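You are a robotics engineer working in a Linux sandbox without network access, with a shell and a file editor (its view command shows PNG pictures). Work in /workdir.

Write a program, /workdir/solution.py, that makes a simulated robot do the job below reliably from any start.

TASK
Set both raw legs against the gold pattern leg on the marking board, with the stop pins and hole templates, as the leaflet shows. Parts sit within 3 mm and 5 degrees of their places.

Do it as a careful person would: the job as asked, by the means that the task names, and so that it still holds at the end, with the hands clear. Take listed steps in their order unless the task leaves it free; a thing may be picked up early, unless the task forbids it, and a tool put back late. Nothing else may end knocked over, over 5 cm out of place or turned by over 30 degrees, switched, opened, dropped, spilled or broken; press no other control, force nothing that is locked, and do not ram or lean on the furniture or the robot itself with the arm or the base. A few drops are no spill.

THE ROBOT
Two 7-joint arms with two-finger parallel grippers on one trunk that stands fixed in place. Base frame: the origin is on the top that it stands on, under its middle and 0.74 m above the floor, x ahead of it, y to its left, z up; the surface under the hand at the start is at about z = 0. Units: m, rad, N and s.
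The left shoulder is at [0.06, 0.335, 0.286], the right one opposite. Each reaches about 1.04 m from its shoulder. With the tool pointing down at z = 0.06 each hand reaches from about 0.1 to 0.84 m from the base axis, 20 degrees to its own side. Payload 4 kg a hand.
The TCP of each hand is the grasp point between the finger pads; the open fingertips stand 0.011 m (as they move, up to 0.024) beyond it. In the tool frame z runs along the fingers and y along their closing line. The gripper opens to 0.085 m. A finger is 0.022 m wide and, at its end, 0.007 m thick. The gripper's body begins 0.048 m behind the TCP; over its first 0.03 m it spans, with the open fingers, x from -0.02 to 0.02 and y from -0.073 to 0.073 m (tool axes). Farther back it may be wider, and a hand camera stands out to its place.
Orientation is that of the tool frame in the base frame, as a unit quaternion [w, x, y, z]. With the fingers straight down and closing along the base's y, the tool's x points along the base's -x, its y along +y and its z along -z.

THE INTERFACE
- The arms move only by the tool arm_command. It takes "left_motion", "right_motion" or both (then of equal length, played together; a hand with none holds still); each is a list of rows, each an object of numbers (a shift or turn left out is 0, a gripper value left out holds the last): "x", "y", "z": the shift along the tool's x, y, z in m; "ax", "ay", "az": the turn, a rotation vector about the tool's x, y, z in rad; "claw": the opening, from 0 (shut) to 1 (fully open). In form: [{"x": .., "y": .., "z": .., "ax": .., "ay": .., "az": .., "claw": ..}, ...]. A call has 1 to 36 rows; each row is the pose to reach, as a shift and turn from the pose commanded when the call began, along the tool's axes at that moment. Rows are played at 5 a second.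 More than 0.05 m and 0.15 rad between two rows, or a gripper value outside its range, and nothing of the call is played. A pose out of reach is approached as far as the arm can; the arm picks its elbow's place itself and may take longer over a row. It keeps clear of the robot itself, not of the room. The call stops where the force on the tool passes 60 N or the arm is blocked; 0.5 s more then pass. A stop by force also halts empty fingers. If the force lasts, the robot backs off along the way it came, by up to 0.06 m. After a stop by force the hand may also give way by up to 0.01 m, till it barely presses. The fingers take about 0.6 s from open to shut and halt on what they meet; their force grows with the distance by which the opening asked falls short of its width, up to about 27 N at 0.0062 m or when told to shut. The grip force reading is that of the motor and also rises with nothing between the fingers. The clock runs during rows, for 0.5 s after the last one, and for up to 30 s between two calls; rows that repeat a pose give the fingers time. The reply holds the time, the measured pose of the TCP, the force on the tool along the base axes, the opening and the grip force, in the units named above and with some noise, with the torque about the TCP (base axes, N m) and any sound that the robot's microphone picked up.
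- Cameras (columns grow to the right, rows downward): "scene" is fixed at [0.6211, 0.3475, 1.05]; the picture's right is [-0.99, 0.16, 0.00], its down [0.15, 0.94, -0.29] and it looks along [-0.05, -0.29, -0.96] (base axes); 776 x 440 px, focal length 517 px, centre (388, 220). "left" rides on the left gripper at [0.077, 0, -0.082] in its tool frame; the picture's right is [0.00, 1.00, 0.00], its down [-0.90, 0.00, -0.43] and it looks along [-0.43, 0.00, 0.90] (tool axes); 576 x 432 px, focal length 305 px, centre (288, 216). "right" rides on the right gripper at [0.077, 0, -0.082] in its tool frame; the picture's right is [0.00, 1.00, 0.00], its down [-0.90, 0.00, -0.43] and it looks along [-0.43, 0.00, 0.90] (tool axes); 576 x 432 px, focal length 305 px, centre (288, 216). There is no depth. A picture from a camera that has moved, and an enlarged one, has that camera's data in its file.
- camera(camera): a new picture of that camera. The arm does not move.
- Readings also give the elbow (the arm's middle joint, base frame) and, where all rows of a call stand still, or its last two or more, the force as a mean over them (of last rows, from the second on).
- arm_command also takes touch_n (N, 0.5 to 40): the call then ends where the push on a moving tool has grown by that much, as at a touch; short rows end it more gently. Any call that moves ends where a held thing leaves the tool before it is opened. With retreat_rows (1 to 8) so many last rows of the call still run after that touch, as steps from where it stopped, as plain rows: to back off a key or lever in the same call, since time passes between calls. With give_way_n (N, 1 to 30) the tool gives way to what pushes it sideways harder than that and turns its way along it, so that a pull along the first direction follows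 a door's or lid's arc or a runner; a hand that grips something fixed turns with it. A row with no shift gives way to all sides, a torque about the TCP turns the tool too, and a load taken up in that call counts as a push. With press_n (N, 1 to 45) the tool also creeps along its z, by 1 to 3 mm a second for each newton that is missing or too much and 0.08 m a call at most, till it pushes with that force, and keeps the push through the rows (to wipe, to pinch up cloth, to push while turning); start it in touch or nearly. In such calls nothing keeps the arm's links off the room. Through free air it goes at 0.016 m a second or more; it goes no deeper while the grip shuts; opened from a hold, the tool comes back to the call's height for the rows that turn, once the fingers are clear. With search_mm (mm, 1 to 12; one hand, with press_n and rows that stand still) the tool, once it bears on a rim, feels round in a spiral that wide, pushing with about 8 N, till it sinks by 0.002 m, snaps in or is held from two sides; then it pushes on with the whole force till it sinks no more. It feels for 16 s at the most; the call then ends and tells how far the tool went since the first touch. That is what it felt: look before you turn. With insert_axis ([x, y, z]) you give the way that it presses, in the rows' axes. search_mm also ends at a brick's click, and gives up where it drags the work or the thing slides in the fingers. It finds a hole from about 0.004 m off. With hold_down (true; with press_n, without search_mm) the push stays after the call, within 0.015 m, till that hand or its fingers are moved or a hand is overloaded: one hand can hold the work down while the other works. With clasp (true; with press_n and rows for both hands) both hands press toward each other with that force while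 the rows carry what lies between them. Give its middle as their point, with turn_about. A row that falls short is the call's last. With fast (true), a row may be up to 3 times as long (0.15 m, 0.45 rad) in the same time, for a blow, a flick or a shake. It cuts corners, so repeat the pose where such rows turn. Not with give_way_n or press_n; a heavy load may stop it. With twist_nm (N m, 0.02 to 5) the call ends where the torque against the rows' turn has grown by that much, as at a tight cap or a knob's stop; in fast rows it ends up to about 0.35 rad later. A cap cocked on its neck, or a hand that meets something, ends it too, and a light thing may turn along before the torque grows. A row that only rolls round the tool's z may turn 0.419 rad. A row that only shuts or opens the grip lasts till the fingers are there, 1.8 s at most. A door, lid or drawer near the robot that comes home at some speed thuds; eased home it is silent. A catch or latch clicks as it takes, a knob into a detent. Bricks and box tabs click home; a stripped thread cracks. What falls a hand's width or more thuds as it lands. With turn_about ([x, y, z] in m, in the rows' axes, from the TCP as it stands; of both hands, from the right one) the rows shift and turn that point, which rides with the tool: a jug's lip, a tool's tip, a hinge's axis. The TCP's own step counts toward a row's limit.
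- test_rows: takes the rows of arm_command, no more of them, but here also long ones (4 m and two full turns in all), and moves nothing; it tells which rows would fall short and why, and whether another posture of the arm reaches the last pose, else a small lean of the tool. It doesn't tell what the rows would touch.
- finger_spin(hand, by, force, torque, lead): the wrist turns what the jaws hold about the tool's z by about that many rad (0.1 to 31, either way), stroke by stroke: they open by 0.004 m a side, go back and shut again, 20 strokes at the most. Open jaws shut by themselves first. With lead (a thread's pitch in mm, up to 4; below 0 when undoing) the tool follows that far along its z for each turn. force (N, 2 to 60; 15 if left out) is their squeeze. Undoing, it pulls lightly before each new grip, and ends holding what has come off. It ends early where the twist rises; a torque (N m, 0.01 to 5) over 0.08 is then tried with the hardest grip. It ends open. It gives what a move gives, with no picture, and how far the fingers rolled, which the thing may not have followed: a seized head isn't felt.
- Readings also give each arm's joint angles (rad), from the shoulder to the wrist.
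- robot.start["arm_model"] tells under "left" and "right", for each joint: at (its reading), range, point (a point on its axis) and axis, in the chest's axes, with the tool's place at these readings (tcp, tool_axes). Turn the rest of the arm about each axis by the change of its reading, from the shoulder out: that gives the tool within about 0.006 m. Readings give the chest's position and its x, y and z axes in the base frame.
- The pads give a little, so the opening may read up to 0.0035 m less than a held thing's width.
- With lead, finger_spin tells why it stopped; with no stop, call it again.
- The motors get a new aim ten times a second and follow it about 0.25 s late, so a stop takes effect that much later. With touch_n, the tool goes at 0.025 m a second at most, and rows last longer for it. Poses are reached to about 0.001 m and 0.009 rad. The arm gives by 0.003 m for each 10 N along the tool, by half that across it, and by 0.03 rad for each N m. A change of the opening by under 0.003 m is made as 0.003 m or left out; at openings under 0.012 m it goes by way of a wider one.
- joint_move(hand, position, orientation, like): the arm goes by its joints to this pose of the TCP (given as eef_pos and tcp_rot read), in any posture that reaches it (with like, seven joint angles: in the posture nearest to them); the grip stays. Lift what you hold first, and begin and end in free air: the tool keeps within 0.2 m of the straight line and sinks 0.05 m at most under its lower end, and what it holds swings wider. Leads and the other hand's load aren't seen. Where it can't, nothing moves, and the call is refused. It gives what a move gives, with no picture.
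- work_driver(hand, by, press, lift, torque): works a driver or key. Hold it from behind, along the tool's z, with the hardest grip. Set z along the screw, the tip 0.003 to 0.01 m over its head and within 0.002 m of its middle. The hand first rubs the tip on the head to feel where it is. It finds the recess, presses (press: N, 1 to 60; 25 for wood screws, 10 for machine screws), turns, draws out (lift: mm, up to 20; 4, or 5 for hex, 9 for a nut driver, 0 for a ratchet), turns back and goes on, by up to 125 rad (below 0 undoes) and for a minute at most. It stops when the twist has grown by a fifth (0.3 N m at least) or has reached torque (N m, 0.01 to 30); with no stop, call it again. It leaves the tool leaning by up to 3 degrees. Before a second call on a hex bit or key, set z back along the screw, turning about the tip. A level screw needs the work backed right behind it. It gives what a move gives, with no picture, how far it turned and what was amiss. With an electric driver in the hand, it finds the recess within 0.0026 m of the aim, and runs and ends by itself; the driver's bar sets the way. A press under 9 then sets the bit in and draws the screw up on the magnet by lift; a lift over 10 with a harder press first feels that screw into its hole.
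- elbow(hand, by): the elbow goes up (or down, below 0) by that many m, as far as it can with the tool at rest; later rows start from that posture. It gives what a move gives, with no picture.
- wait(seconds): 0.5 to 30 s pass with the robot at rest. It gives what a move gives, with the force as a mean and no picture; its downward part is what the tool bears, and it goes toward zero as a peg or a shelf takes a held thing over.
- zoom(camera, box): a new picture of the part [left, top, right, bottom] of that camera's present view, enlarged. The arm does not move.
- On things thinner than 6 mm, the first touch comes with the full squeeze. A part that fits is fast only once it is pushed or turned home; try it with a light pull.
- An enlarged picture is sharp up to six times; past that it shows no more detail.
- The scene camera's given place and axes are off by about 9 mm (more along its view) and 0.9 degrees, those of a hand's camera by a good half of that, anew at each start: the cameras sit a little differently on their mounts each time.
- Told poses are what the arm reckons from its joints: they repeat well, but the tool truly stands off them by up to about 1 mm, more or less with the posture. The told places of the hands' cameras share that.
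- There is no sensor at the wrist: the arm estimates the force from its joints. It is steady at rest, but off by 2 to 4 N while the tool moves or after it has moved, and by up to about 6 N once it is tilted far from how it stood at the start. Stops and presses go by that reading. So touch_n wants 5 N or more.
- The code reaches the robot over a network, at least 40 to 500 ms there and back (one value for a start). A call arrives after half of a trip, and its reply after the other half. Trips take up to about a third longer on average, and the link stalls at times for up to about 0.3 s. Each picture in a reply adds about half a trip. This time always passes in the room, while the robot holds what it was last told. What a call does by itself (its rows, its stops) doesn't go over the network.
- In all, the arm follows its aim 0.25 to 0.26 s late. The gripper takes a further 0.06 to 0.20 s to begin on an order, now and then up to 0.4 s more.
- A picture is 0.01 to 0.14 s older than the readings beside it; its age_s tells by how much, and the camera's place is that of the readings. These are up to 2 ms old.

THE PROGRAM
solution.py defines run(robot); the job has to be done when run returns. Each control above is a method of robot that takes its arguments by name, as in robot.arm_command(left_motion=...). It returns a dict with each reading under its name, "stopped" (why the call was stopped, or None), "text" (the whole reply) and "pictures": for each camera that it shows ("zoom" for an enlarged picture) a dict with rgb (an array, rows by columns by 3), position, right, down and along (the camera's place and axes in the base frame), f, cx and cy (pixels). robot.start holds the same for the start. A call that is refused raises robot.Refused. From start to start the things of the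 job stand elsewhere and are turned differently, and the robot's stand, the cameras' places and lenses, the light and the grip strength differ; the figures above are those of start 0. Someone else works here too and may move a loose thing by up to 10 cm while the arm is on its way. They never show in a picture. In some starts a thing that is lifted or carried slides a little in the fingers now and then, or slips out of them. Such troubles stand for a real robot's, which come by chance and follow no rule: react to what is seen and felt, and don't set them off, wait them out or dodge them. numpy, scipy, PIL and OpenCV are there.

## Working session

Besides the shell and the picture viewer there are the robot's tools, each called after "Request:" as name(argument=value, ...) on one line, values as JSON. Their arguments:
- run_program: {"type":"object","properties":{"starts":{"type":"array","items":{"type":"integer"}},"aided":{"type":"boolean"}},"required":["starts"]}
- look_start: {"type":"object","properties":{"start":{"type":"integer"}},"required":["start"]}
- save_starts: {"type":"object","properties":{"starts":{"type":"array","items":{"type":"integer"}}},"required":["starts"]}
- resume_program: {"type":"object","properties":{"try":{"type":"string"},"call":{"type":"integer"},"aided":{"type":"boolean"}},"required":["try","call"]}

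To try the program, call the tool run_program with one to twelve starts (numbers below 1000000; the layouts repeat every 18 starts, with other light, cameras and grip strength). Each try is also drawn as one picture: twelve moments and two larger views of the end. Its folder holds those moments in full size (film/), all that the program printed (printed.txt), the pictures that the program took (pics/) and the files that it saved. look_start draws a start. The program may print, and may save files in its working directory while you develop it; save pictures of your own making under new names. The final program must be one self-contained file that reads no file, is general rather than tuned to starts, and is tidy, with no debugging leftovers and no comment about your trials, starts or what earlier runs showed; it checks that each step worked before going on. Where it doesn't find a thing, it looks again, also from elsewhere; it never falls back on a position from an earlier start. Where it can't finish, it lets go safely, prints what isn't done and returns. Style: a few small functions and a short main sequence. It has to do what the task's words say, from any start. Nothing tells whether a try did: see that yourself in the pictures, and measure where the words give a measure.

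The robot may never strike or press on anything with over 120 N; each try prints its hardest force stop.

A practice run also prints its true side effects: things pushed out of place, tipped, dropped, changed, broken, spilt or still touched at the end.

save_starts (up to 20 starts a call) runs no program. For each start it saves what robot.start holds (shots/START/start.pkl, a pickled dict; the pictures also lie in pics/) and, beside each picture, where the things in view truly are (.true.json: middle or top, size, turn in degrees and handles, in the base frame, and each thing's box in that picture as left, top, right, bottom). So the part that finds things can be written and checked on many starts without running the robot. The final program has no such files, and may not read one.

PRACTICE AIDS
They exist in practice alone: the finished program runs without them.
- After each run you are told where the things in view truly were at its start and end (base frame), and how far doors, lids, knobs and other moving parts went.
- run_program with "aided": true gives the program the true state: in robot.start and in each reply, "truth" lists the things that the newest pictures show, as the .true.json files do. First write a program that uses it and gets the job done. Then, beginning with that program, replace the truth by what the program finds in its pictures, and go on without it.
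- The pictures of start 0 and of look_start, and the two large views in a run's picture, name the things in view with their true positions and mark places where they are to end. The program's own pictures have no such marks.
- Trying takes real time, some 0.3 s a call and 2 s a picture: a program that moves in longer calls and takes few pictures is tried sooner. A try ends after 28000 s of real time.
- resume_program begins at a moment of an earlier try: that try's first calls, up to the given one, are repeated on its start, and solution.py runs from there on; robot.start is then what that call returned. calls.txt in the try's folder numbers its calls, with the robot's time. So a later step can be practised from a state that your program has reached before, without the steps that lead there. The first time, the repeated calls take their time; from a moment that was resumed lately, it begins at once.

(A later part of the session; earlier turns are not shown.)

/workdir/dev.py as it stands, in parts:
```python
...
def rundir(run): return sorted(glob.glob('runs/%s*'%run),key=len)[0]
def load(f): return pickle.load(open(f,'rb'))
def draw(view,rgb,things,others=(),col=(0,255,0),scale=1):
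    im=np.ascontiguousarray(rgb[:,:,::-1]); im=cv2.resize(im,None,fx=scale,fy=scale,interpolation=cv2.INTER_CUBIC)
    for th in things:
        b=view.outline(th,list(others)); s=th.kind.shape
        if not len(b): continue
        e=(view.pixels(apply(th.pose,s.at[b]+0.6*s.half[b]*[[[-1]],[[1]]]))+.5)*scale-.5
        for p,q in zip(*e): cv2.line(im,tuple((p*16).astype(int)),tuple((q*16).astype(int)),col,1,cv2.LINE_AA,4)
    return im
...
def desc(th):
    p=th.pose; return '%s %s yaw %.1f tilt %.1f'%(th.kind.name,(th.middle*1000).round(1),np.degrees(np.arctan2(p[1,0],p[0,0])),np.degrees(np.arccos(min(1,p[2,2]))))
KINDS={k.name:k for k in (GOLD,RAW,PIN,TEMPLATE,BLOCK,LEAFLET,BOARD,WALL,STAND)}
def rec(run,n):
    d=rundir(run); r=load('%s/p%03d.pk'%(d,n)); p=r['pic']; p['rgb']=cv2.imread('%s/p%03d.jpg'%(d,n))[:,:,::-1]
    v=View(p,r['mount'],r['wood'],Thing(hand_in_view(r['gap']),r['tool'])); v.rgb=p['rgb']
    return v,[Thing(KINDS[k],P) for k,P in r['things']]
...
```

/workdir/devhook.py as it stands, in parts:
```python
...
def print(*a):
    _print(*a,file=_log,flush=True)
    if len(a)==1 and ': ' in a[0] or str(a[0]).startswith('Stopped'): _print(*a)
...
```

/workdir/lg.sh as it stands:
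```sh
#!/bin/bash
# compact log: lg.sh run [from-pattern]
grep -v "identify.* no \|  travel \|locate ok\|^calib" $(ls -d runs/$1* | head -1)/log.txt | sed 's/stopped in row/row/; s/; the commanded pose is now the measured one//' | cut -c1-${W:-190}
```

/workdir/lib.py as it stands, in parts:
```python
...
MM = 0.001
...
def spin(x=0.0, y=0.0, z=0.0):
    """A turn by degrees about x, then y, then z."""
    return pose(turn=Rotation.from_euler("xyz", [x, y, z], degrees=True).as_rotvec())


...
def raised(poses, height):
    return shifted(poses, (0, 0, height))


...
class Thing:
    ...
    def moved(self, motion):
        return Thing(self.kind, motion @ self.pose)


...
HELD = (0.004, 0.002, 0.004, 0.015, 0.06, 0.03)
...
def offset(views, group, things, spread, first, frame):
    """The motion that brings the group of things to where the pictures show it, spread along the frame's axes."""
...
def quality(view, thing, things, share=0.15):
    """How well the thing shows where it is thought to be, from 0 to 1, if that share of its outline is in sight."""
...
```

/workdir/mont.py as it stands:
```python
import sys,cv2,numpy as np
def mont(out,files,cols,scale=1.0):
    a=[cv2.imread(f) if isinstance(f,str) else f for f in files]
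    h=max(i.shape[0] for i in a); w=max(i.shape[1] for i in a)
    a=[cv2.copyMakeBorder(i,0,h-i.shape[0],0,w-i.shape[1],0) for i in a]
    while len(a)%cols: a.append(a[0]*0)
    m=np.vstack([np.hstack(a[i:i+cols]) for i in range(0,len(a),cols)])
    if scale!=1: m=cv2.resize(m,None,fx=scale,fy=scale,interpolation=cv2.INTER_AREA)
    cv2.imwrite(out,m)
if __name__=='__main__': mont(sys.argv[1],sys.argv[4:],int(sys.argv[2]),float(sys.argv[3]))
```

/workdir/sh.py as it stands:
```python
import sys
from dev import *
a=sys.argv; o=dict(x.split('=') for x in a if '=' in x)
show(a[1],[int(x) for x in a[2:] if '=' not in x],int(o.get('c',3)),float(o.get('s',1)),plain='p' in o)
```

```bash
cd /workdir && W=210 ./lg.sh 027_start32 | grep -v "SEAT.*\(leg\|pin\) YES" | sed -n '/#1168/,$p' | grep -v "SWING" | cut -c1-200 | head -70
```

```text
      #1168 [ 455.2 -495.4   34.2] F [-0.1, -0.6, -0.7] gap 51.6 
SEAT far raw leg NO [ 2.3 -0.8 -6.2] mm [-0.6 -0.2  0.7] deg p378:0.75 p381:0.44
SEAT near hole template YES [-1.6 -0.4 -1.4] mm [-0.4  0.3 -0.1] deg p378:0.85 p384:0.90
    identify hole template [ 451. -496.   11.] p387/388 OK hole template [ 454.7 -494.7   11. ] yaw -69.2 tilt 180.0[TRUE err [-0.  1. -0.] y-69 t180] [0.78 0.78 0.78 0.78]
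CHOOSE right hole template detour to hole template [404.6 155.8   9. ] yaw -34.8 tilt 90.0 right hole template [ 454.7 -494.7   11. ] yaw -69.2 tilt 180.0 cost 45.5 tilt 45/45 w42 cpu 0.9
      #1197 [ 372.1 -415.8  320.6] F [1.1, -0.8, -3.5] gap 51.6 
      #1203 [ 467.9 -531.6   51.4] F [-2.3, -1.4, -0.4] gap 51.6 
      #1206 [ 460.1 -509.6   27.8] F [-2.9, 0.7, 0.0] gap 51.6 
      #1207 [ 460.1 -509.6   27.8] F [-3.1, 0.3, 0.2] gap 41.6 
      #1208 [ 460.5 -509.7   58.1] F [-0.6, 0.6, -1.8] gap 8.0 STOP row 7 (right hand): the held thing left the tool
  !! lift the hole template slipped out of the fingers 
Trying again: the hole template slipped out of the fingers
      #1209 [ 460.4 -509.7   58.1] F [-0.1, 0.5, -1.9] gap 51.6 
SEAT far raw leg NO [ 2.3 -1.  -6.7] mm [-0.6 -0.3  0.6] deg p394:0.76 p397:0.41
SEAT near hole template YES [-1.6 -0.3 -1.4] mm [-0.4  0.3 -0.1] deg p394:0.86 p400:0.88
    identify hole template [ 455. -492.   11.] p403/404 OK hole template [ 454.1 -494.7   11. ] yaw 111.3 tilt 180.0[TRUE err [-1.  1. -0.] y-69 t180] [0.91 0.91 0.91 0.91]
CHOOSE right hole template detour to hole template [266.   46.3   9. ] yaw -173.1 tilt 90.0 right hole template [ 454.1 -494.7   11. ] yaw 111.3 tilt 180.0 cost 39.8 tilt 45/45 w42 cpu 1.5
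      #1237 [ 388.3 -429.3  320.7] F [-1.7, -0.4, -2.3] gap 51.6 
      #1243 [ 468.6 -531.7   52.5] F [-1.9, 1.6, -1.8] gap 51.6 
      #1246 [ 464.  -519.9   39.2] F [-0.9, 0.4, 0.8] gap 51.6 
      #1247 [ 460.4 -508.6   27.1] F [-1.2, 1.3, 0.1] gap 51.6 
      #1248 [ 460.1 -508.5   27.2] F [-2.6, 1.2, -0.1] gap 41.6 
    lifted [ 460.  -508.2   59.7] drag 0 F [-2.8, -0.1, -2.9]
    sight load [-1.2  0.2  0.9] mm [-0.   0.  -0.1] deg to go [  1.9   0.2 -32.9] mm [ 0.2  0.1 -0.1] deg p411:0.83 [TRUE err [-1.  1. -2.] y133 t90]
      #1259 [283.5  47.1  32.3] F [-3.5, 1.9, -3.1] gap 41.6 
      #1260 [283.5  47.4  23.7] F [-1.4, 1.9, -1.1] gap 41.6 STOP row 8 (right hand): the force on the tool changed by as much as was asked; the commanded pose now lies on the row's line, as far along
      #1261 [283.5  47.4  23.6] F [-1.3, 2.2, -1.5] gap 52.0 
SEAT near hole template YES [-1.7 -0.3 -1.6] mm [ 0.3  0.3 -0.3] deg p412:0.85 p418:0.89
    identify hole template [263.  43.  11.] p419/420 OK hole template [267.6  46.2   9. ] yaw -179.2 tilt 90.0[TRUE err [-0.  1. -0.] y-174 t90] [0.8 0.8 0.8 0.8]
CHOOSE right hole template direct right hole template [268.2  46.7   9. ] yaw -179.0 tilt 90.0 cost 14.7 tilt 30/60 w42 cpu 0.5
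      #1285 [237.8   3.2 320.5] F [1.6, -1.6, -3.4] gap 52.0 
      #1290 [237.   42.3  62.7] F [-0.7, -3.5, -2.2] gap 52.0 
      #1293 [253.2  44.9  32.2] F [0.7, -0.4, -2.1] gap 52.0 
      #1294 [253.3  44.9  32.2] F [0.6, -0.1, -2.3] gap 41.6 
    lifted [253.5  44.4  64.2] drag 0 F [-0.7, -1.0, -2.8]
      #1296 [492.2  49.7  68.7] F [0.4, -0.4, -2.4] gap 30.8 STOP row 15 (right hand): the held thing left the tool
  !! travel the hole template slipped out of the fingers 
  !! insert the hole template slipped out of the fingers 
Trying again: the hole template slipped out of the fingers
      #1297 [492.1  49.8  68.6] F [0.6, -0.4, -2.3] gap 52.4 
SEAT near hole template YES [-1.6 -0.  -1.8] mm [ 0.5  0.3 -0.4] deg p426:0.85 p432:0.86
    identify hole template [482.  47.  11.] p433/434 OK hole template [488.6  49.7   9. ] yaw 78.6 tilt 90.0[TRUE err [ 1. -0. -0.] y138 t90] [0.87 0.87 0.87 0.86]
CHOOSE right hole template direct right hole template [487.7  50.    9. ] yaw 77.9 tilt 90.0 cost 9.2 tilt 45/45 w42 cpu 0.3
      #1337 [  60.9 -580.2  435.9] F [0.4, -2.2, -2.1] gap 52.4 
      #1351 [456.2  77.9  50.3] F [0.2, 0.1, -1.8] gap 52.4 
      #1354 [465.9  70.5  37.4] F [0.3, -1.0, -0.7] gap 52.4 
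      #1355 [475.   62.5  25.7] F [0.9, -1.0, -1.9] gap 52.4 
      #1356 [475.   62.6  25.8] F [0.8, -0.8, -2.1] gap 41.6 
    lifted [474.4  62.   57.5] drag 0 F [0.8, -0.9, -4.9]
    sight load [-0.3  1.  -1.2] mm [ 0.1 -0.1  0.2] deg to go [ -0.2  -1.6 -30.7] mm [ 0.1  0.3 -0.2] deg p441:0.79 [TRUE err [-1.  1. -0.] y-90 t0]
      #1363 [ 349.3 -241.7   68.9] F [-2.7, 1.2, 0.9] gap 41.6 
    sight load [ 0.2  2.  -0.4] mm [-0.2 -0.  -0. ] deg to go [ -0.9  -2.6 -17.6] mm [ 0.3  0.3 -0. ] deg p443:0.81 [TRUE err [-0.  3. -0.] y-90 t0]
      #1366 [ 348.2 -243.4   64.3] F [-2.9, 2.1, 0.5] gap 41.6 
      #1367 [ 349.4 -243.9   65.1] F [-3.2, 1.2, -1.0] gap 41.6 
      #1368 [ 348.3 -243.2   57.8] F [-3.6, 1.1, -1.4] gap 41.6 STOP row 9 (right hand): the force on the tool changed by as much as was asked; the commanded pose now lies on the row's line, as far al
      #1369 [ 349.1 -244.    73.1] F [-1.4, 1.5, -3.2] gap 41.6 
    sight load [-0.2 -0.2  0.1] mm [ 0.   0.  -0.1] deg to go [ -0.3  -0.3 -22. ] mm [-0.  -0.2  0.4] deg p445:0.82 [TRUE err [-1.  3.  0.] y-90 t0]
      #1372 [ 347.7 -244.3   69. ] F [-2.2, 0.6, -0.5] gap 41.6 
    sight load [0.3 0.5 0.1] mm [-0.1 -0.  -0.1] deg to go [  0.9  -0.5 -18. ] mm [ 0.1 -0.3  0.3] deg p447:0.82 [TRUE err [-1.  3.  0.] y-90 t0]
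      #1375 [ 348.6 -242.1   65. ] F [-2.2, 1.5, -2.3] gap 41.6 
      #1376 [ 348.  -242.9   63.6] F [-0.8, 1.8, -1.5] gap 41.6 
      #1377 [ 348.2 -242.8   57.6] F [-2.0, 2.5, -0.7] gap 41.6 STOP row 8 (right hand): the force on the tool changed by as much as was asked; the commanded pose now lies on the row's line, as far al
      #1378 [ 348.7 -242.2   72.5] F [-1.4, 0.4, -0.9] gap 41.6 
    sight load [-0.2 -0.4  0.1] mm [ 0.1  0.  -0.1] deg to go [  0.3  -2.1 -21.6] mm [ 0.1 -0.2 -0.2] deg p449:0.83 [TRUE err [-1.  4. -0.] y-90 t0]
      #1381 [ 348.3 -243.1   69.4] F [-1.0, 2.0, -1.8] gap 41.6 
    sight load [ 0.2 -0.  -0.1] mm [-0. -0. -0.] deg to go [  0.4  -1.1 -18.4] mm [ 0.3 -0.2  0.4] deg p451:0.82 [TRUE err [-0.  4. -1.] y-90 t0]
      #1384 [ 348.9 -246.    64.2] F [-0.9, 1.7, -1.7] gap 41.6 
      #1385 [ 348.8 -246.    65. ] F [-1.4, 2.0, -1.9] gap 41.6 
      #1386 [ 348.2 -245.1   57.9] F [-1.0, 1.9, 0.0] gap 41.6 STOP row 8 (right hand): the force on the tool changed by as much as was asked; the commanded pose now lies on the row's line, as far alo
      #1387 [ 349.2 -245.6   72.8] F [-4.0, 1.5, -3.2] gap 41.6 
```

```bash
cd /workdir && W=210 ./lg.sh 027_start32 | sed -n '/#1387/,$p' | grep -v "SWING" | cut -c1-170 | head -50; python3 sh.py 027_start32 370 388 404 420 434 443 c=3 s=0.75
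```

```text
      #1387 [ 349.2 -245.6   72.8] F [-4.0, 1.5, -3.2] gap 41.6 
    sight load [-0.4  0.   0.1] mm [ 0.1  0.  -0. ] deg to go [ -0.1   1.2 -22. ] mm [-0.2 -0.1  0.1] deg p453:0.83 [TRUE err [-1.  3. -0.] y-90 t0]
      #1390 [ 348.2 -243.9   68.9] F [-1.8, 1.6, -1.8] gap 41.6 
    sight load [0.4 0.1 0. ] mm [-0.1 -0.   0.1] deg to go [  0.6  -0.6 -18.1] mm [-0.1 -0.2  0. ] deg p455:0.81 [TRUE err [-1.  3.  0.] y-90 t0]
      #1393 [ 347.1 -243.6   65. ] F [-2.2, 2.3, -1.5] gap 41.6 
      #1394 [ 347.3 -243.5   63.6] F [-1.8, 1.1, -1.2] gap 41.6 
      #1395 [ 347.2 -244.    57.9] F [-0.4, 1.2, -0.4] gap 41.6 STOP row 8 (right hand): the force on the tool changed by as much as was asked; the commanded pose now lie
      #1396 [ 346.1 -243.5   72.7] F [-2.7, 1.4, -1.5] gap 23.2 STOP row 5 (right hand): the held thing left the tool
  !! insert the hole template slipped out of the fingers p455:0.81
Trying again: the hole template slipped out of the fingers
      #1397 [ 346.  -243.5   72.5] F [-2.6, 1.3, -1.4] gap 52.4 
SEAT gold pattern leg YES [-0.3 -0.2 -0.4] mm [-0.2  0.1  0.2] deg p456:0.65 p457:0.72
SEAT left raw leg YES [-0.4  0.7 -0.7] mm [-0.3  0.1  0.3] deg p456:0.80 p458:0.81
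SEAT far raw leg YES [-0.2 -0.9 -1.3] mm [-0.2 -0.1 -0.5] deg p456:0.78 p459:0.65
SEAT left stop pin YES [-0.1  0.6  0.3] mm [ 1.  -0.5 -0. ] deg p456:0.71 p460:0.66
SEAT far stop pin YES [-0.1  0.6 -0.4] mm [ 0.1  0.  -0. ] deg p456:0.67 p461:0.63
SEAT near hole template YES [-0.4 -0.8 -1.5] mm [-0.2  0.2  2. ] deg p456:0.81 p462:0.90
SEAT right hole template YES [ 0.3 -0.9 -0.1] mm [-0.1 -0.1  2.6] deg p463:0.60 p464:0.51
SEAT gold pattern leg YES [-0.4  0.2  3.1] mm [-0.3 -0.5  0.1] deg p465:0.65 p466:0.71
SEAT left raw leg YES [ 0.6  0.3 -1.5] mm [-0.3  0.9 -0. ] deg p465:0.71 p467:0.77
SEAT far raw leg YES [ 0.3 -0.6 -0.7] mm [-0.1  0.2 -0.8] deg p465:0.74 p468:0.80
SEAT left stop pin YES [-0.   0.2  0. ] mm [ 0.1  0.2 -0. ] deg p465:0.64 p469:0.62
SEAT far stop pin YES [-0.3 -0.  -0.3] mm [-0.1 -0.3  0. ] deg p465:0.74 p470:0.57
SEAT near hole template YES [-0.4 -0.9 -0.8] mm [0.4 0.3 2. ] deg p465:0.84 p471:0.86
SEAT right hole template NO [ 0.  -2.6 -0.6] mm [ 0.6 -0.5 -0. ] deg p465:0.53 p472:0.38
SEAT right hole template YES [ 1.3 -0.5  0.5] mm [ 0.6 -0.1  0.1] deg p473:0.47 p474:0.31
END cpu 204.310281949 board marking board [ 344.4 -144.2   13. ] yaw 0.0 tilt 0.0
```

View /workdir/v/a.png

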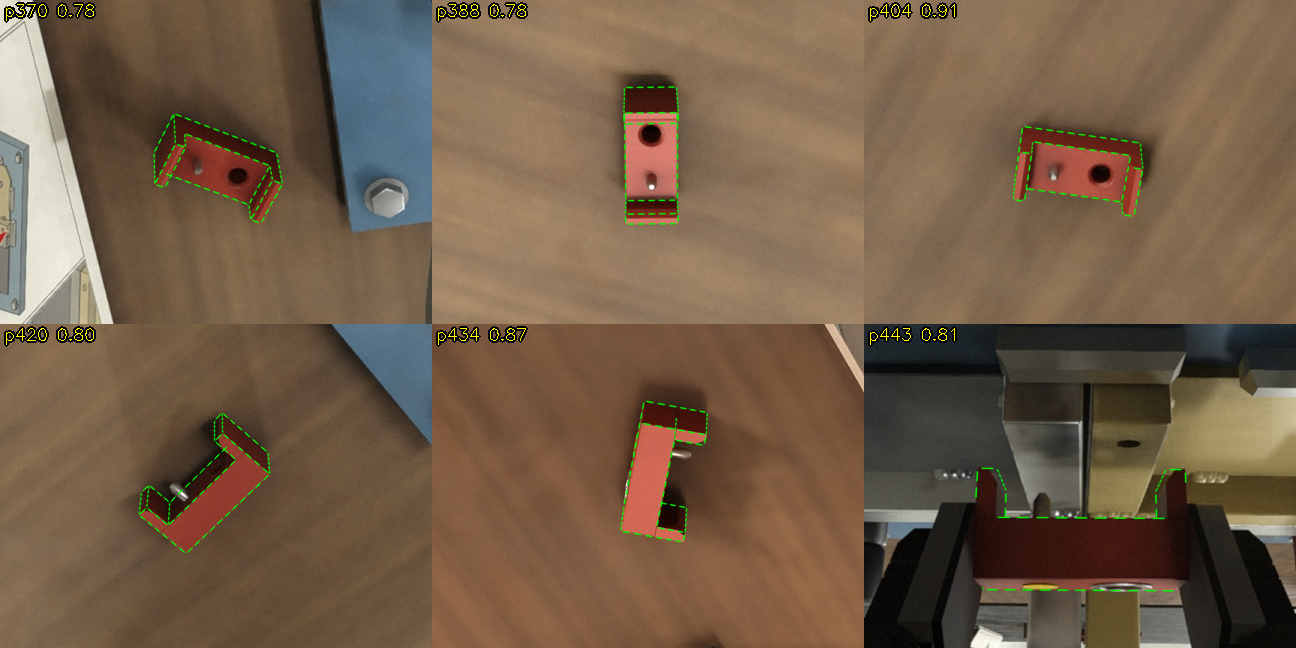

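```bash
cd /workdir && W=210 ./lg.sh 027_start22 | grep -v "SWING" | grep -v "^      #.*gap [0-9.]* $" | cut -c1-190 | head -90
```

```text
    identify marking board [ 359. -140.   13.] p1/2 OK marking board [ 351.5 -149.8   13.6] yaw 0.4 tilt 0.4 [0.77 0.77 0.54 0.54]
    identify leaflet [ 678. -194.   15.] p11/12 OK leaflet [ 652.  -137.4  132.5] yaw -4.1 tilt 0.0[TRUE err [-0.  1. -0.] y-94 t0] [0.92 0.91 0.33 0.24]
    identify gold pattern leg [ 434. -388.   15.] p11/13 OK gold pattern leg [ 440.4 -394.8   88.9] yaw -64.7 tilt 0.0[TRUE err [ 2.  3. -0.] y-65 t0] [0.73 0.73 0.72 0.72]
    identify hole template [ 478. -521.   11.] p11/15 OK hole template [ 471.6 -529.3   11. ] yaw -40.3 tilt 0.0[TRUE err [ 2.  4. -0.] y-41 t0] [0.84 0.84 0.84 0.67]
    identify stop pin [ 325. -359.   15.] p11/16 OK stop pin [ 347.9 -340.2   28. ] yaw 7.7 tilt 0.0[TRUE err [ 1.  2. -0.] y120 t0] [0.47 0.46 0.3  0.3 ]
    identify pin block [ 276. -370.   11.] p20/21 OK pin block [ 282.2 -377.3   11. ] yaw -89.9 tilt 0.0 [0.6 0.6 0.6 0.6]
    identify hole template [ 148. -452.   11.] p27/28 OK hole template [ 140. -454.   11.] yaw -76.3 tilt 0.0[TRUE err [2. 1. 0.] y-76 t0] [0.89 0.67 0.62 0.62]
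    identify stop pin [ 211. -353.   15.] p27/31 OK stop pin [ 220.  -357.5   28. ] yaw -177.6 tilt 0.0[TRUE err [ 1.  2. -0.] y149 t0] [0.56 0.56 0.55 0.55]
    identify raw leg [490. 209.  15.] p32/33 OK raw leg [492.  196.2  88.9] yaw -88.1 tilt 0.0[TRUE err [-1.  2. -0.] y-88 t0] [0.74 0.74 0.74 0.74]
    identify raw leg [351.  79.  15.] p32/34 OK raw leg [351.3  71.9  88.9] yaw -107.8 tilt 0.0[TRUE err [ 0.  2. -0.] y-108 t0] [0.79 0.78 0.78 0.52]
CHOOSE gold pattern leg direct right gold pattern leg [ 439.3 -397.1   88.9] yaw -65.3 tilt 0.0 cost 4.3 tilt 0/0 w16 cpu 0.1
    lifted [ 390.1 -375.4  201.9] drag 0 F [-1.0, 0.1, -7.6]
    sight load [ 0.4  3.8 -0.4] mm [ 1.  -0.3 -0.3] deg to go [ -0.2  -3.5 -30.7] mm [-0.7 -0.1  0.3] deg p49:0.90 [TRUE err [0. 1. 1.] y180 t0]
    sight load [ 0.4 -0.3  0.3] mm [-0.3 -0.2  0. ] deg to go [ -0.3  -0.3 -17.8] mm [0.2 0.4 0.3] deg p51:0.90 [TRUE err [0. 2. 1.] y180 t0]
SEAT gold pattern leg YES [-0.5 -0.9 -0. ] mm [ 0.3  0.1 -0.3] deg p52:0.83 p53:0.87
CHOOSE left raw leg direct left raw leg [351.3  71.9  88.9] yaw -107.8 tilt 0.0 cost 5.6 tilt 15/15 w16 cpu 0.3
    lifted [321.6 108.1 199.2] drag 0 F [0.5, 2.1, -8.2]
    sight load [ 2.6 -3.7 -1.2] mm [-1.1 -0.6  0.4] deg to go [  5.1  -4.6 -30.2] mm [ 0.8  0.7 -0.1] deg p60:0.71 [TRUE err [1. 1. 1.] y90 t2]
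    sight load [-0.2 17.1  4.1] mm [ 5.3 -0.1 -0. ] deg to go [  3.7 -17.9 -21. ] mm [-5.2  0.3 -0.1] deg p62:0.45 p62:0.11 p62:0.56 p62:0.27 p62:0.54 p62:0.46 p62:0.50 p62:0.48 p62:0.27 p62
      #217 [ 340.7 -120.9  188.2] F [-0.4, 2.9, -3.6] gap 16.0 STOP row 8 (left hand): the force on the tool changed by as much as was asked; the commanded pose now lies on the row's line, a
    sight load [-0.3 -3.2 -1.3] mm [-0.5  0.2 -0. ] deg to go [  1.7   3.3 -18.9] mm [ 0.1  0.1 -0.4] deg p64:0.76 [TRUE err [ 0.  0. -1.] y90 t0]
    sight load [-0.3  0.1  0.5] mm [ 0.2  0.1 -0. ] deg to go [  4.1   2.2 -19.1] mm [ 0.3  0.2 -0.3] deg p66:0.77 [TRUE err [ 1. -1. -0.] y90 t0]
      SHORT #226 [0.006 0.007] j [0.585, 0.515, -0.45, 1.709, 0.038, 0.684, 0.59] model [-0.89  0.48  0.    1.73 -0.32  0.7   0.9 ] time: 382.3 left_eef_pos: [0.3394, -0.1197, 0.1864] left_t
      SHORT #228 [0.006 0.   ] j [0.559, 0.471, -0.464, 1.698, 0.023, 0.745, 0.604] model [-0.88  0.42  0.    1.7  -0.29  0.79  0.87] time: 386.3 left_eef_pos: [0.3386, -0.1086, 0.2083] left
SEAT left raw leg NO [ 0.1 -3.9  3. ] mm [-0.3 -1.   2.3] deg p67:0.58 p68:0.65
SEAT gold pattern leg YES [-0.3 -1.5 -3.4] mm [-0.4  0.4  0.7] deg p69:0.62 p70:0.62
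SEAT left raw leg YES [-0.4 -0.4  0.3] mm [-0.1 -0.6  1.6] deg p69:0.61 p71:0.50
CHOOSE far raw leg direct left raw leg [493.5 196.   88.9] yaw -87.8 tilt 0.0 cost 6.1 tilt 15/15 w16 cpu 0.2
    lifted [464.  233.3 199.7] drag 0 F [1.2, -0.7, -7.4]
    sight load [-5.8  1.4 -5. ] mm [ 0.7  1.5 -0.2] deg to go [ -4.7   4.7 -24.7] mm [-0.9 -1.  -0.3] deg p78:0.87 [TRUE err [-1. -0. -0.] y-90 t2]
    sight load [ 1.  -0.7 -0.1] mm [-0.2 -0.2 -0. ] deg to go [ -2.4   5.3 -17.1] mm [-0.5 -0.1  0.1] deg p80:0.87 [TRUE err [-1. -0. -1.] y-90 t1]
SEAT far raw leg YES [-0.4 -0.3 -2. ] mm [-0.2 -0.3  0.1] deg p81:0.85 p82:0.82
CHOOSE left stop pin direct left stop pin [ 347.5 -339.4   28. ] yaw 12.1 tilt 0.0 cost 3.7 tilt 15/15 w16 cpu 0.4
    lifted [ 348.7 -339.6   92.4] drag 0 F [-1.1, -0.8, -1.3]
    sight load [0.9 0.2 1.6] mm [-1.7  1.4  0.3] deg to go [ -8.2   0.5 -37.2] mm [ 1.9 -1.6 -0.4] deg p89:0.67 p89:0.63 p89:0.66 p89:0.50 p89:0.54 p89:0.67 p89:0.63 p89:0.65 p89:0.51 p89:0.
    sight load [-0.1  0.3  0.6] mm [-0.5  0.4  0.1] deg to go [ -3.6   0.9 -23.1] mm [ 0.8 -0.4 -0.6] deg p91:0.65 p91:0.51 p91:0.65 p91:0.40 p91:0.36 p91:0.64 p91:0.39 p91:0.66 p91:0.42 p91
      #318 [356.7 -64.4  63.9] F [1.4, -0.9, 1.3] gap 16.0 STOP row 13 (left hand): the force on the tool changed by as much as was asked; the commanded pose now lies on the row's line, as f
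SEAT left stop pin YES [-0.3 -0.8 -0.1] mm [ 0.5  0.3 -0.1] deg p92:0.59 p93:0.62
CHOOSE far stop pin direct left stop pin [ 218.9 -356.1   28. ] yaw -176.3 tilt 0.0 cost 4.0 tilt 15/15 w16 cpu 0.3
    lifted [ 221.6 -358.3   93.5] drag 0 F [2.0, -1.7, -1.4]
    sight load [ 0.8 -0.   0.6] mm [-0.8  1.1 -0.1] deg to go [  0.3  -7.5 -37.3] mm [ 0.6 -0.9 -0.2] deg p100:0.69 p100:0.64 p100:0.68 p100:0.41 p100:0.51 p100:0.69 p100:0.64 p100:0.68 p100
    sight load [ 0.6 -0.2  0.8] mm [-0.5  1.1  0.1] deg to go [ -0.9  -2.  -23.2] mm [ 0.4 -1.5 -0.3] deg p102:0.66 p102:0.63 p102:0.66 p102:0.49 p102:0.51 p102:0.67 p102:0.63 p102:0.66 p102
SEAT far stop pin YES [-1.3 -0.5 -0.9] mm [-0.2 -0.5  0.1] deg p103:0.65 p104:0.65
CHOOSE near hole template detour to hole template [ 331. -493.   11.] yaw -76.8 tilt 0.0 right hole template [ 469.8 -532.    11. ] yaw -41.0 tilt 0.0 cost 21.1 tilt 15/15 w42 cpu 6.1
    lifted [ 473.2 -535.    62.5] drag 0 F [-0.8, -2.1, -1.0]
    sight load [-0.   0.9  0.7] mm [ 2.2  0.7 -0.1] deg to go [  0.7  -1.3 -33.6] mm [-2.4 -1.  -0.1] deg p111:0.77 [TRUE err [-1.  2.  1.] y-77 t0]
      #413 [ 332.  -496.8   31.7] F [-0.6, -1.7, 1.2] gap 41.6 STOP row 7 (right hand): the force on the tool changed by as much as was asked; the commanded pose now lies on the row's line, 
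SEAT gold pattern leg YES [ 0.4 -0.9 -3. ] mm [-0.4  0.7  0.2] deg p112:0.61 p113:0.72
SEAT left raw leg YES [ 0.1 -0.7 -0.1] mm [0.  1.  0.1] deg p112:0.52 p114:0.29
SEAT far raw leg NO [ 1.7 -1.1 -6.5] mm [-0.6 -0.3  0.3] deg p112:0.76 p115:0.47
SEAT left stop pin YES [-0.2 -0.3 -0.2] mm [ 0.1 -0.2 -0. ] deg p112:0.62 p116:0.55
SEAT far stop pin YES [-0.5  0.2 -0.5] mm [ 0.  -0.1  0. ] deg p112:0.64 p117:0.59
SEAT far raw leg YES [-1.4 -1.5 -2.4] mm [-0.1 -0.5  0.3] deg p118:0.69 p119:0.80
    identify hole template [ 338. -493.   11.] p120/121 OK hole template [ 331.8 -494.    11. ] yaw -76.9 tilt 0.0[TRUE err [ 1.  1. -0.] y-77 t0] [0.9  0.9  0.9  0.89]
    locate LOST pin block [ 280.8 -379.4   11. ] yaw -90.0 tilt 0.0 [0. 0. 0.] mm [-0. -0.  0.] deg p122:0.33 [TRUE err [ 1.  1. -0.] y-90 t0]
CHOOSE near hole template detour to hole template [ 408.2 -332.9   11. ] yaw -114.2 tilt 0.0 right hole template [ 330.9 -494.2   11. ] yaw -76.6 tilt 0.0 cost 20.1 tilt 15/15 w18 cpu 7.6
    lifted [ 336.8 -492.8   66.9] drag 0 F [0.1, -1.0, -0.8]
    sight load [-0.8  1.5  0. ] mm [ 0.2  0.5 -0.3] deg to go [  0.9  -1.2 -32. ] mm [-0.1 -0.2  0. ] deg p129:0.85 [TRUE err [-1.  1.  0.] y-114 t0]
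      #460 [ 413.8 -336.6   35.1] F [0.0, -2.2, 1.6] gap 17.9 STOP row 7 (right hand): the force on the tool changed by as much as was asked; the commanded pose now lies on the row's line, a
SEAT gold pattern leg YES [ 0.4 -0.8 -2.6] mm [-0.4  0.7  0.3] deg p130:0.62 p131:0.70
SEAT left raw leg YES [ 0.3 -0.6 -0.1] mm [-0.   0.1 -0. ] deg p130:0.54 p132:0.31
SEAT far raw leg NO [ 1.7 -1.1 -6.1] mm [-0.5 -0.4  0.2] deg p130:0.75 p133:0.46
SEAT left stop pin YES [-0.2 -0.1 -0. ] mm [ 1.  -0.1  0. ] deg p130:0.64 p134:0.66
SEAT far stop pin YES [-0.5  0.2 -0.3] mm [-0.  -0.1  0. ] deg p130:0.63 p135:0.59
SEAT far raw leg YES [ 1.5 -0.5 -1.2] mm [-0.1 -0.1  0.1] deg p136:0.66 p137:0.36
    identify hole template [ 405. -330.   11.] p138/139 OK hole template [ 409.1 -333.2   11. ] yaw -114.0 tilt 0.0[TRUE err [ 1.  1. -0.] y-114 t0] [0.89 0.89 0.89 0.89]
CHOOSE near hole template detour to hole template [263.7  54.3  11. ] yaw 40.7 tilt 0.0 right hole template [ 408.2 -333.3   11. ] yaw -112.6 tilt 0.0 cost 20.2 tilt 15/15 w18 cpu 5.5
    lifted [ 413.3 -334.9   67. ] drag 0 F [-0.5, -1.5, -0.9]
    sight load [-0.6  0.9 -0.2] mm [-0.1 -0.3  0.2] deg to go [  0.9  -0.9 -33. ] mm [ 0.2  0.3 -0.3] deg p146:0.89 [TRUE err [1. 1. 0.] y41 t0]
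      #513 [260.3  56.8  35.2] F [0.5, -1.9, 0.4] gap 17.9 STOP row 8 (right hand): the force on the tool changed by as much as was asked; the commanded pose now lies on the row's line, as f
SEAT gold pattern leg YES [-0.1 -0.1 -0.4] mm [-0.5  0.3 -0.1] deg p147:0.70 p148:0.77
SEAT left raw leg YES [ 0.7 -2.4  0.1] mm [-0.8  0.6  2.3] deg p147:0.58 p149:0.39
SEAT far raw leg YES [ 1.  -0.5 -0.7] mm [0.1 0.2 0. ] deg p147:0.81 p150:0.84
SEAT left stop pin YES [-0.1 -0.5  0.1] mm [ 0.2 -0.   0.1] deg p147:0.67 p151:0.59
SEAT far stop pin YES [-0.7 -0.2 -0.4] mm [-0.1 -0.4 -0. ] deg p147:0.73 p152:0.53
    identify hole template [258.  60.  11.] p153/154 OK hole template [263.8  52.3  11. ] yaw 41.2 tilt 0.0[TRUE err [ 1. -1. -0.] y41 t0] [0.89 0.89 0.89 0.88]
CHOOSE near hole template direct left hole template [262.7  53.1  11. ] yaw 41.6 tilt 0.0 cost 4.4 tilt 0/0 w42 cpu 1.0
    lifted [263.   53.3  63.4] drag 0 F [0.9, -1.1, -1.4]
    sight load [ 2.2 -0.8 -1.6] mm [0.  0.9 0.2] deg to go [ -1.7   0.2 -30.1] mm [-0.2 -0.8 -0.3] deg p161:0.88 [TRUE err [ 2. -0. -2.] y180 t0]
    sight load [-0.3  0.2  0.5] mm [0.1 0.3 0.2] deg to go [  0.3   3.1 -17. ] mm [ 0.1 -0.6 -0.5] deg p163:0.88 [TRUE err [ 1.  0. -1.] y180 t1]
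      #569 [ 261.5 -143.    63.6] F [-0.9, -0.3, 2.6] gap 41.6 STOP row 7 (left hand): the force on the tool changed by as much as was asked; the commanded pose now lies on the row's line, a
    sight load [-0.2  0.  -0.2] mm [ 0.1 -0.1  0. ] deg to go [ -0.1   2.2 -21.5] mm [-0.1  0.4 -0. ] deg p165:0.88 [TRUE err [ 1.  0. -2.] y179 t2]
    sight load [ 0.3  0.2 -0. ] mm [0.1 0.2 0.1] deg to go [  0.5   3.2 -17.6] mm [-0.2  0.4 -0.6] deg p167:0.88 [TRUE err [ 1. -0. -1.] y180 t2]
      #578 [ 263.  -142.9   63.7] F [1.4, -0.2, 1.3] gap 41.6 STOP row 7 (left hand): the force on the tool changed by as much as was asked; the commanded pose now lies on the row's line, as
    sight load [-0.4 -0.  -0.1] mm [ 0.1  0.2 -0.1] deg to go [ -0.8   1.9 -21.2] mm [ 0.3 -0.2 -0.5] deg p169:0.89 [TRUE err [ 1. -1. -2.] y180 t1]
    sight load [0.  0.1 0.1] mm [ 0.1 -0.1 -0. ] deg to go [ -0.4   2.9 -17.4] mm [-0.3  0.1 -0.6] deg p171:0.88 [TRUE err [ 1.  0. -2.] y180 t1]
      #587 [ 259.4 -143.4   63.5] F [0.2, -0.7, 0.7] gap 41.6 STOP row 8 (left hand): the force on the tool changed by as much as was asked; the commanded pose now lies on the row's line, as
    sight load [ 0.  -0.1 -0. ] mm [ 0.2  0.2 -0. ] deg to go [  1.3   2.6 -21.5] mm [-0.1 -0.4 -0.5] deg p173:0.88 [TRUE err [ 2. -0. -2.] y180 t1]
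    sight load [ 0.1 -0.2 -0.1] mm [ 0.1 -0.   0.1] deg to go [  0.1   2.4 -18. ] mm [-0.4  0.3 -0.6] deg p175:0.88 [TRUE err [ 2. -0. -2.] y180 t2]
      #596 [ 261.7 -141.5   63.8] F [-0.6, 1.8, 0.0] gap 41.6 STOP row 7 (left hand): the force on the tool changed by as much as was asked; the commanded pose now lies on the row's line, as
```

```bash
cd /workdir && W=400 ./lg.sh 027_start22 | sed -n '/CHOOSE left raw leg/,/CHOOSE far raw/p' | cut -c1-330; python3 sh.py 027_start22 60 62 64 66 67 68 69 71 149 c=3 s=0.75
```

```text
CHOOSE left raw leg direct left raw leg [351.3  71.9  88.9] yaw -107.8 tilt 0.0 cost 5.6 tilt 15/15 w16 cpu 0.3
      #189 [ 60.  580.2 435.7] F [0.1, 0.1, -0.6] gap 25.6 
      SWING off #192 [0.    0.003] [-0.3  -0.01 -0.    1.89  0.14  1.27 -1.07] [-0.667, 0.005, -0.36, 1.876, 0.141, 1.269, -1.058]
      SWING off #193 [0.    0.007] [ 0.23 -0.01 -0.    1.89  0.14  1.27 -1.07] [-0.375, 0.012, -0.602, 1.869, 0.152, 1.269, -1.073]
      #199 [319.2  99.6 201.7] F [0.5, -2.9, 0.5] gap 25.6 
      #202 [320.  104.1 184.4] F [1.1, 0.2, 1.3] gap 25.6 
      #203 [321.9 108.1 167.1] F [-0.1, -0.1, 1.4] gap 25.6 
      #204 [321.7 108.2 167.2] F [-0.4, 0.2, 1.2] gap 16.0 
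    lifted [321.6 108.1 199.2] drag 0 F [0.5, 2.1, -8.2]
    sight load [ 2.6 -3.7 -1.2] mm [-1.1 -0.6  0.4] deg to go [  5.1  -4.6 -30.2] mm [ 0.8  0.7 -0.1] deg p60:0.71 [TRUE err [1. 1. 1.] y90 t2]
      #212 [ 335.9 -118.1  200.5] F [-0.6, 0.6, -6.6] gap 16.0 
    sight load [-0.2 17.1  4.1] mm [ 5.3 -0.1 -0. ] deg to go [  3.7 -17.9 -21. ] mm [-5.2  0.3 -0.1] deg p62:0.45 p62:0.11 p62:0.56 p62:0.27 p62:0.54 p62:0.46 p62:0.50 p62:0.48 p62:0.27 p62:0.48 p62:0.45 p62:0.49 p62:0.47 p62:0.10 p62:0.19 [FALSE err [1. 9. 4.] y90 t1]
      #215 [ 336.3 -119.8  198. ] F [1.9, 1.0, -1.2] gap 16.0 
      #216 [ 336.6 -121.1  191.9] F [0.5, 3.0, -4.5] gap 16.0 
      #217 [ 340.7 -120.9  188.2] F [-0.4, 2.9, -3.6] gap 16.0 STOP row 8 (left hand): the force on the tool changed by as much as was asked; the commanded pose now lies on the row's line, as far along as the tool got
      #218 [ 338.5 -122.2  202.8] F [1.3, 3.1, -9.6] gap 16.0 
    sight load [-0.3 -3.2 -1.3] mm [-0.5  0.2 -0. ] deg to go [  1.7   3.3 -18.9] mm [ 0.1  0.1 -0.4] deg p64:0.76 [TRUE err [ 0.  0. -1.] y90 t0]
      #221 [ 335.6 -120.   202.8] F [0.6, -0.6, -8.6] gap 16.0 
    sight load [-0.3  0.1  0.5] mm [ 0.2  0.1 -0. ] deg to go [  4.1   2.2 -19.1] mm [ 0.3  0.2 -0.3] deg p66:0.77 [TRUE err [ 1. -1. -0.] y90 t0]
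      #224 [ 335.8 -115.7  196.2] F [1.5, -1.3, -5.4] gap 16.0 
      #225 [ 338.9 -118.1  197.3] F [-1.4, -0.2, -6.7] gap 16.0 
      SHORT #226 [0.006 0.007] j [0.585, 0.515, -0.45, 1.709, 0.038, 0.684, 0.59] model [-0.89  0.48  0.    1.73 -0.32  0.7   0.9 ] time: 382.3 left_eef_pos: [0.3394, -0.1197, 0.1864] left_tcp_rot: [-0.118, -0.697, 0.697, -0.118] left_force: [1.7, -1.9, 4.1] left_mean force: [1.71, -2.03, 4.49] left_moment: [-0.16, 0.1, -0.21] l
      #226 [ 339.4 -119.7  186.4] F [1.7, -1.9, 4.1] gap 16.0 
      #227 [ 339.3 -119.6  186.2] F [1.9, -0.2, 0.8] gap 25.6 
      SHORT #228 [0.006 0.   ] j [0.559, 0.471, -0.464, 1.698, 0.023, 0.745, 0.604] model [-0.88  0.42  0.    1.7  -0.29  0.79  0.87] time: 386.3 left_eef_pos: [0.3386, -0.1086, 0.2083] left_tcp_rot: [0.116, 0.698, -0.697, 0.115] left_force: [1.0, 0.3, -0.9] left_mean force: [0.91, 0.26, -0.93] left_moment: [-0.05, 0.12, -0.27] 
SEAT left raw leg NO [ 0.1 -3.9  3. ] mm [-0.3 -1.   2.3] deg p67:0.58 p68:0.65
SEAT gold pattern leg YES [-0.3 -1.5 -3.4] mm [-0.4  0.4  0.7] deg p69:0.62 p70:0.62
SEAT left raw leg YES [-0.4 -0.4  0.3] mm [-0.1 -0.6  1.6] deg p69:0.61 p71:0.50
CHOOSE far raw leg direct left raw leg [493.5 196.   88.9] yaw -87.8 tilt 0.0 cost 6.1 tilt 15/15 w16 cpu 0.2
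```

View /workdir/v/a.png

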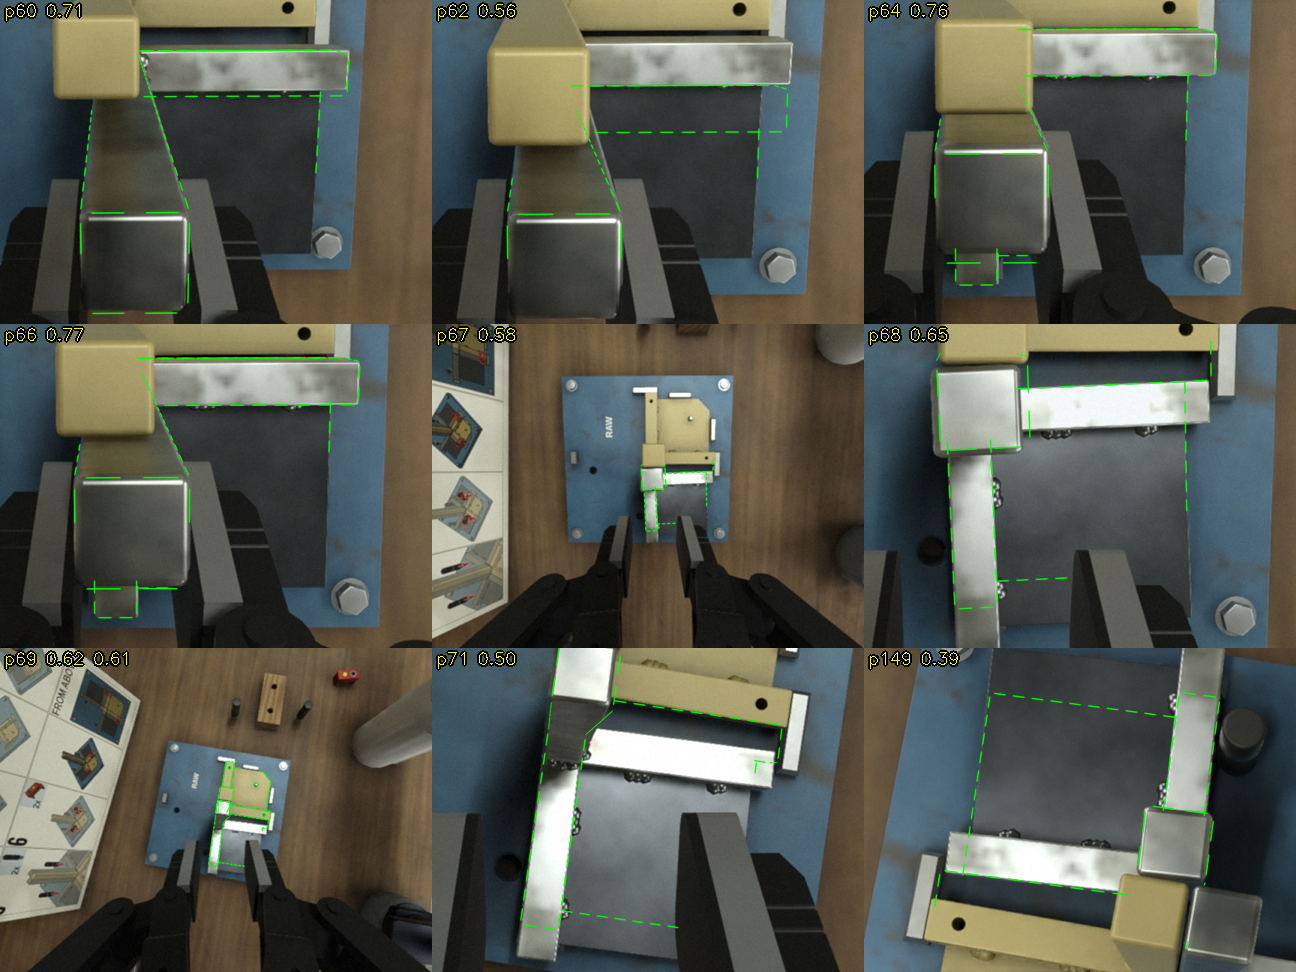

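```bash
cd /workdir && cat > t9.py <<'E'
from dev import *
ims=[]
for run,n in [('027_start22',59),('027_start22',61)]:
    r=load('%s/p%03d.pk'%(rundir(run),n))
    v0,th=rec(run,n); v1,_=rec(run,n+1)
    k,P=r['load'][0]; held=Thing(KINDS[k],P); tool=r['tool']; ld=held.moved(inv(tool))
    T=[t for t in (r['truth']['things'] if isinstance(r['truth'],dict) else r['truth']) if t['name']==k]; print(T)
    res=[]
    for slide, turn in product(range(2), (0, 2,-2,5, -5)):
        guess = ld.moved(raised(tool, -slide * held.kind.shape.radius / 15) @ spin(y=turn))
        found = guess.moved(offset([v0,v1], [guess], th, HELD, 4 * MM, tool)); res.append(found)
        print(run,slide,turn,desc(found),((found.middle-held.middle)*1000).round(1),round(quality(v0,found,th),2),round(quality(v1,found,th),2))
    for view in (v0,v1): ims.append(draw(view,view.rgb,[res[0]],th))
mont('v/a.png',ims,2)
E
OMP_NUM_THREADS=1 python3 t9.py
```

```text
[{'name': 'raw leg', 'centre': [0.294, -0.086, 0.135], 'size': [0.096, 0.096, 0.178], 'yaw': 90.0, 'tilt': 2, 'foot_top_z': [0.044, 0.225]}, {'name': 'raw leg', 'centre': [0.493, 0.194, 0.089], 'size': [0.096, 0.096, 0.178], 'yaw': -88.0, 'tilt': 0, 'foot_top_z': [0.0, 0.178]}]
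027_start22 0 0 raw leg [295.  -85.8 135.6] yaw 89.9 tilt 1.2 [ 1.7 -1.8 -0.7] 0.74 0.71
027_start22 0 2 raw leg [295.  -85.8 135.6] yaw 89.9 tilt 1.2 [ 1.7 -1.8 -0.8] 0.74 0.71
027_start22 0 -2 raw leg [296.1 -82.5 140. ] yaw 88.9 tilt 1.6 [2.8 1.5 3.7] 0.26 0.19
027_start22 0 5 raw leg [294.8 -90.2 133.6] yaw 89.9 tilt 4.5 [ 1.5 -6.2 -2.7] 0.58 0.57
027_start22 0 -5 raw leg [292.7 -78.3 142.5] yaw 90.3 tilt 4.5 [-0.5  5.7  6.2] 0.43 0.54
027_start22 1 0 raw leg [294.1 -85.7 128.7] yaw 90.2 tilt 0.5 [ 0.8 -1.7 -7.7] 0.69 0.63
027_start22 1 2 raw leg [294.8 -85.8 133.9] yaw 89.9 tilt 1.0 [ 1.6 -1.8 -2.4] 0.73 0.73
027_start22 1 -2 raw leg [294.1 -85.7 128.6] yaw 90.2 tilt 0.5 [ 0.8 -1.7 -7.8] 0.69 0.63
027_start22 1 5 raw leg [294.3 -89.9 129.6] yaw 90.1 tilt 4.4 [ 1.  -5.9 -6.8] 0.55 0.6
027_start22 1 -5 raw leg [294.2 -78.  131.2] yaw 90.1 tilt 5.6 [ 0.9  6.  -5.1] 0.41 0.45
[{'name': 'raw leg', 'centre': [0.296, -0.091, 0.121], 'size': [0.096, 0.096, 0.178], 'yaw': 90.0, 'tilt': 1, 'foot_top_z': [0.032, 0.211]}, {'name': 'raw leg', 'centre': [0.493, 0.194, 0.089], 'size': [0.096, 0.096, 0.178], 'yaw': -88.0, 'tilt': 0, 'foot_top_z': [0.0, 0.178]}]
027_start22 0 0 raw leg [296.9 -90.6 122.3] yaw 89.5 tilt 0.6 [-0.4  0.2  0.5] 0.72 0.45
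027_start22 0 2 raw leg [296.5 -92.5 121.1] yaw 90.0 tilt 1.8 [-0.8 -1.7 -0.6] 0.63 0.65
027_start22 0 -2 raw leg [296.9 -90.6 122.3] yaw 89.5 tilt 0.6 [-0.4  0.2  0.6] 0.72 0.45
027_start22 0 5 raw leg [296.2 -98.  117.6] yaw 89.9 tilt 5.8 [-1.2 -7.2 -4.1] 0.32 0.11
027_start22 0 -5 raw leg [297.  -82.  125.6] yaw 90.0 tilt 5.2 [-0.4  8.8  3.9] 0.57 0.56
027_start22 1 0 raw leg [295.6 -90.5 115.1] yaw 90.1 tilt 0.5 [-1.7  0.3 -6.7] 0.74 0.47
027_start22 1 2 raw leg [296.4 -91.1 120.2] yaw 89.9 tilt 0.9 [-0.9 -0.3 -1.5] 0.63 0.75
027_start22 1 -2 raw leg [295.5 -90.5 114.6] yaw 90.2 tilt 0.6 [-1.8  0.3 -7.1] 0.71 0.45
027_start22 1 5 raw leg [295.6 -99.7 116.4] yaw 90.3 tilt 6.6 [-1.7 -8.9 -5.4] 0.27 0.47
027_start22 1 -5 raw leg [296.  -82.5 119. ] yaw 90.1 tilt 6.4 [-1.4  8.3 -2.7] 0.48 0.48
```

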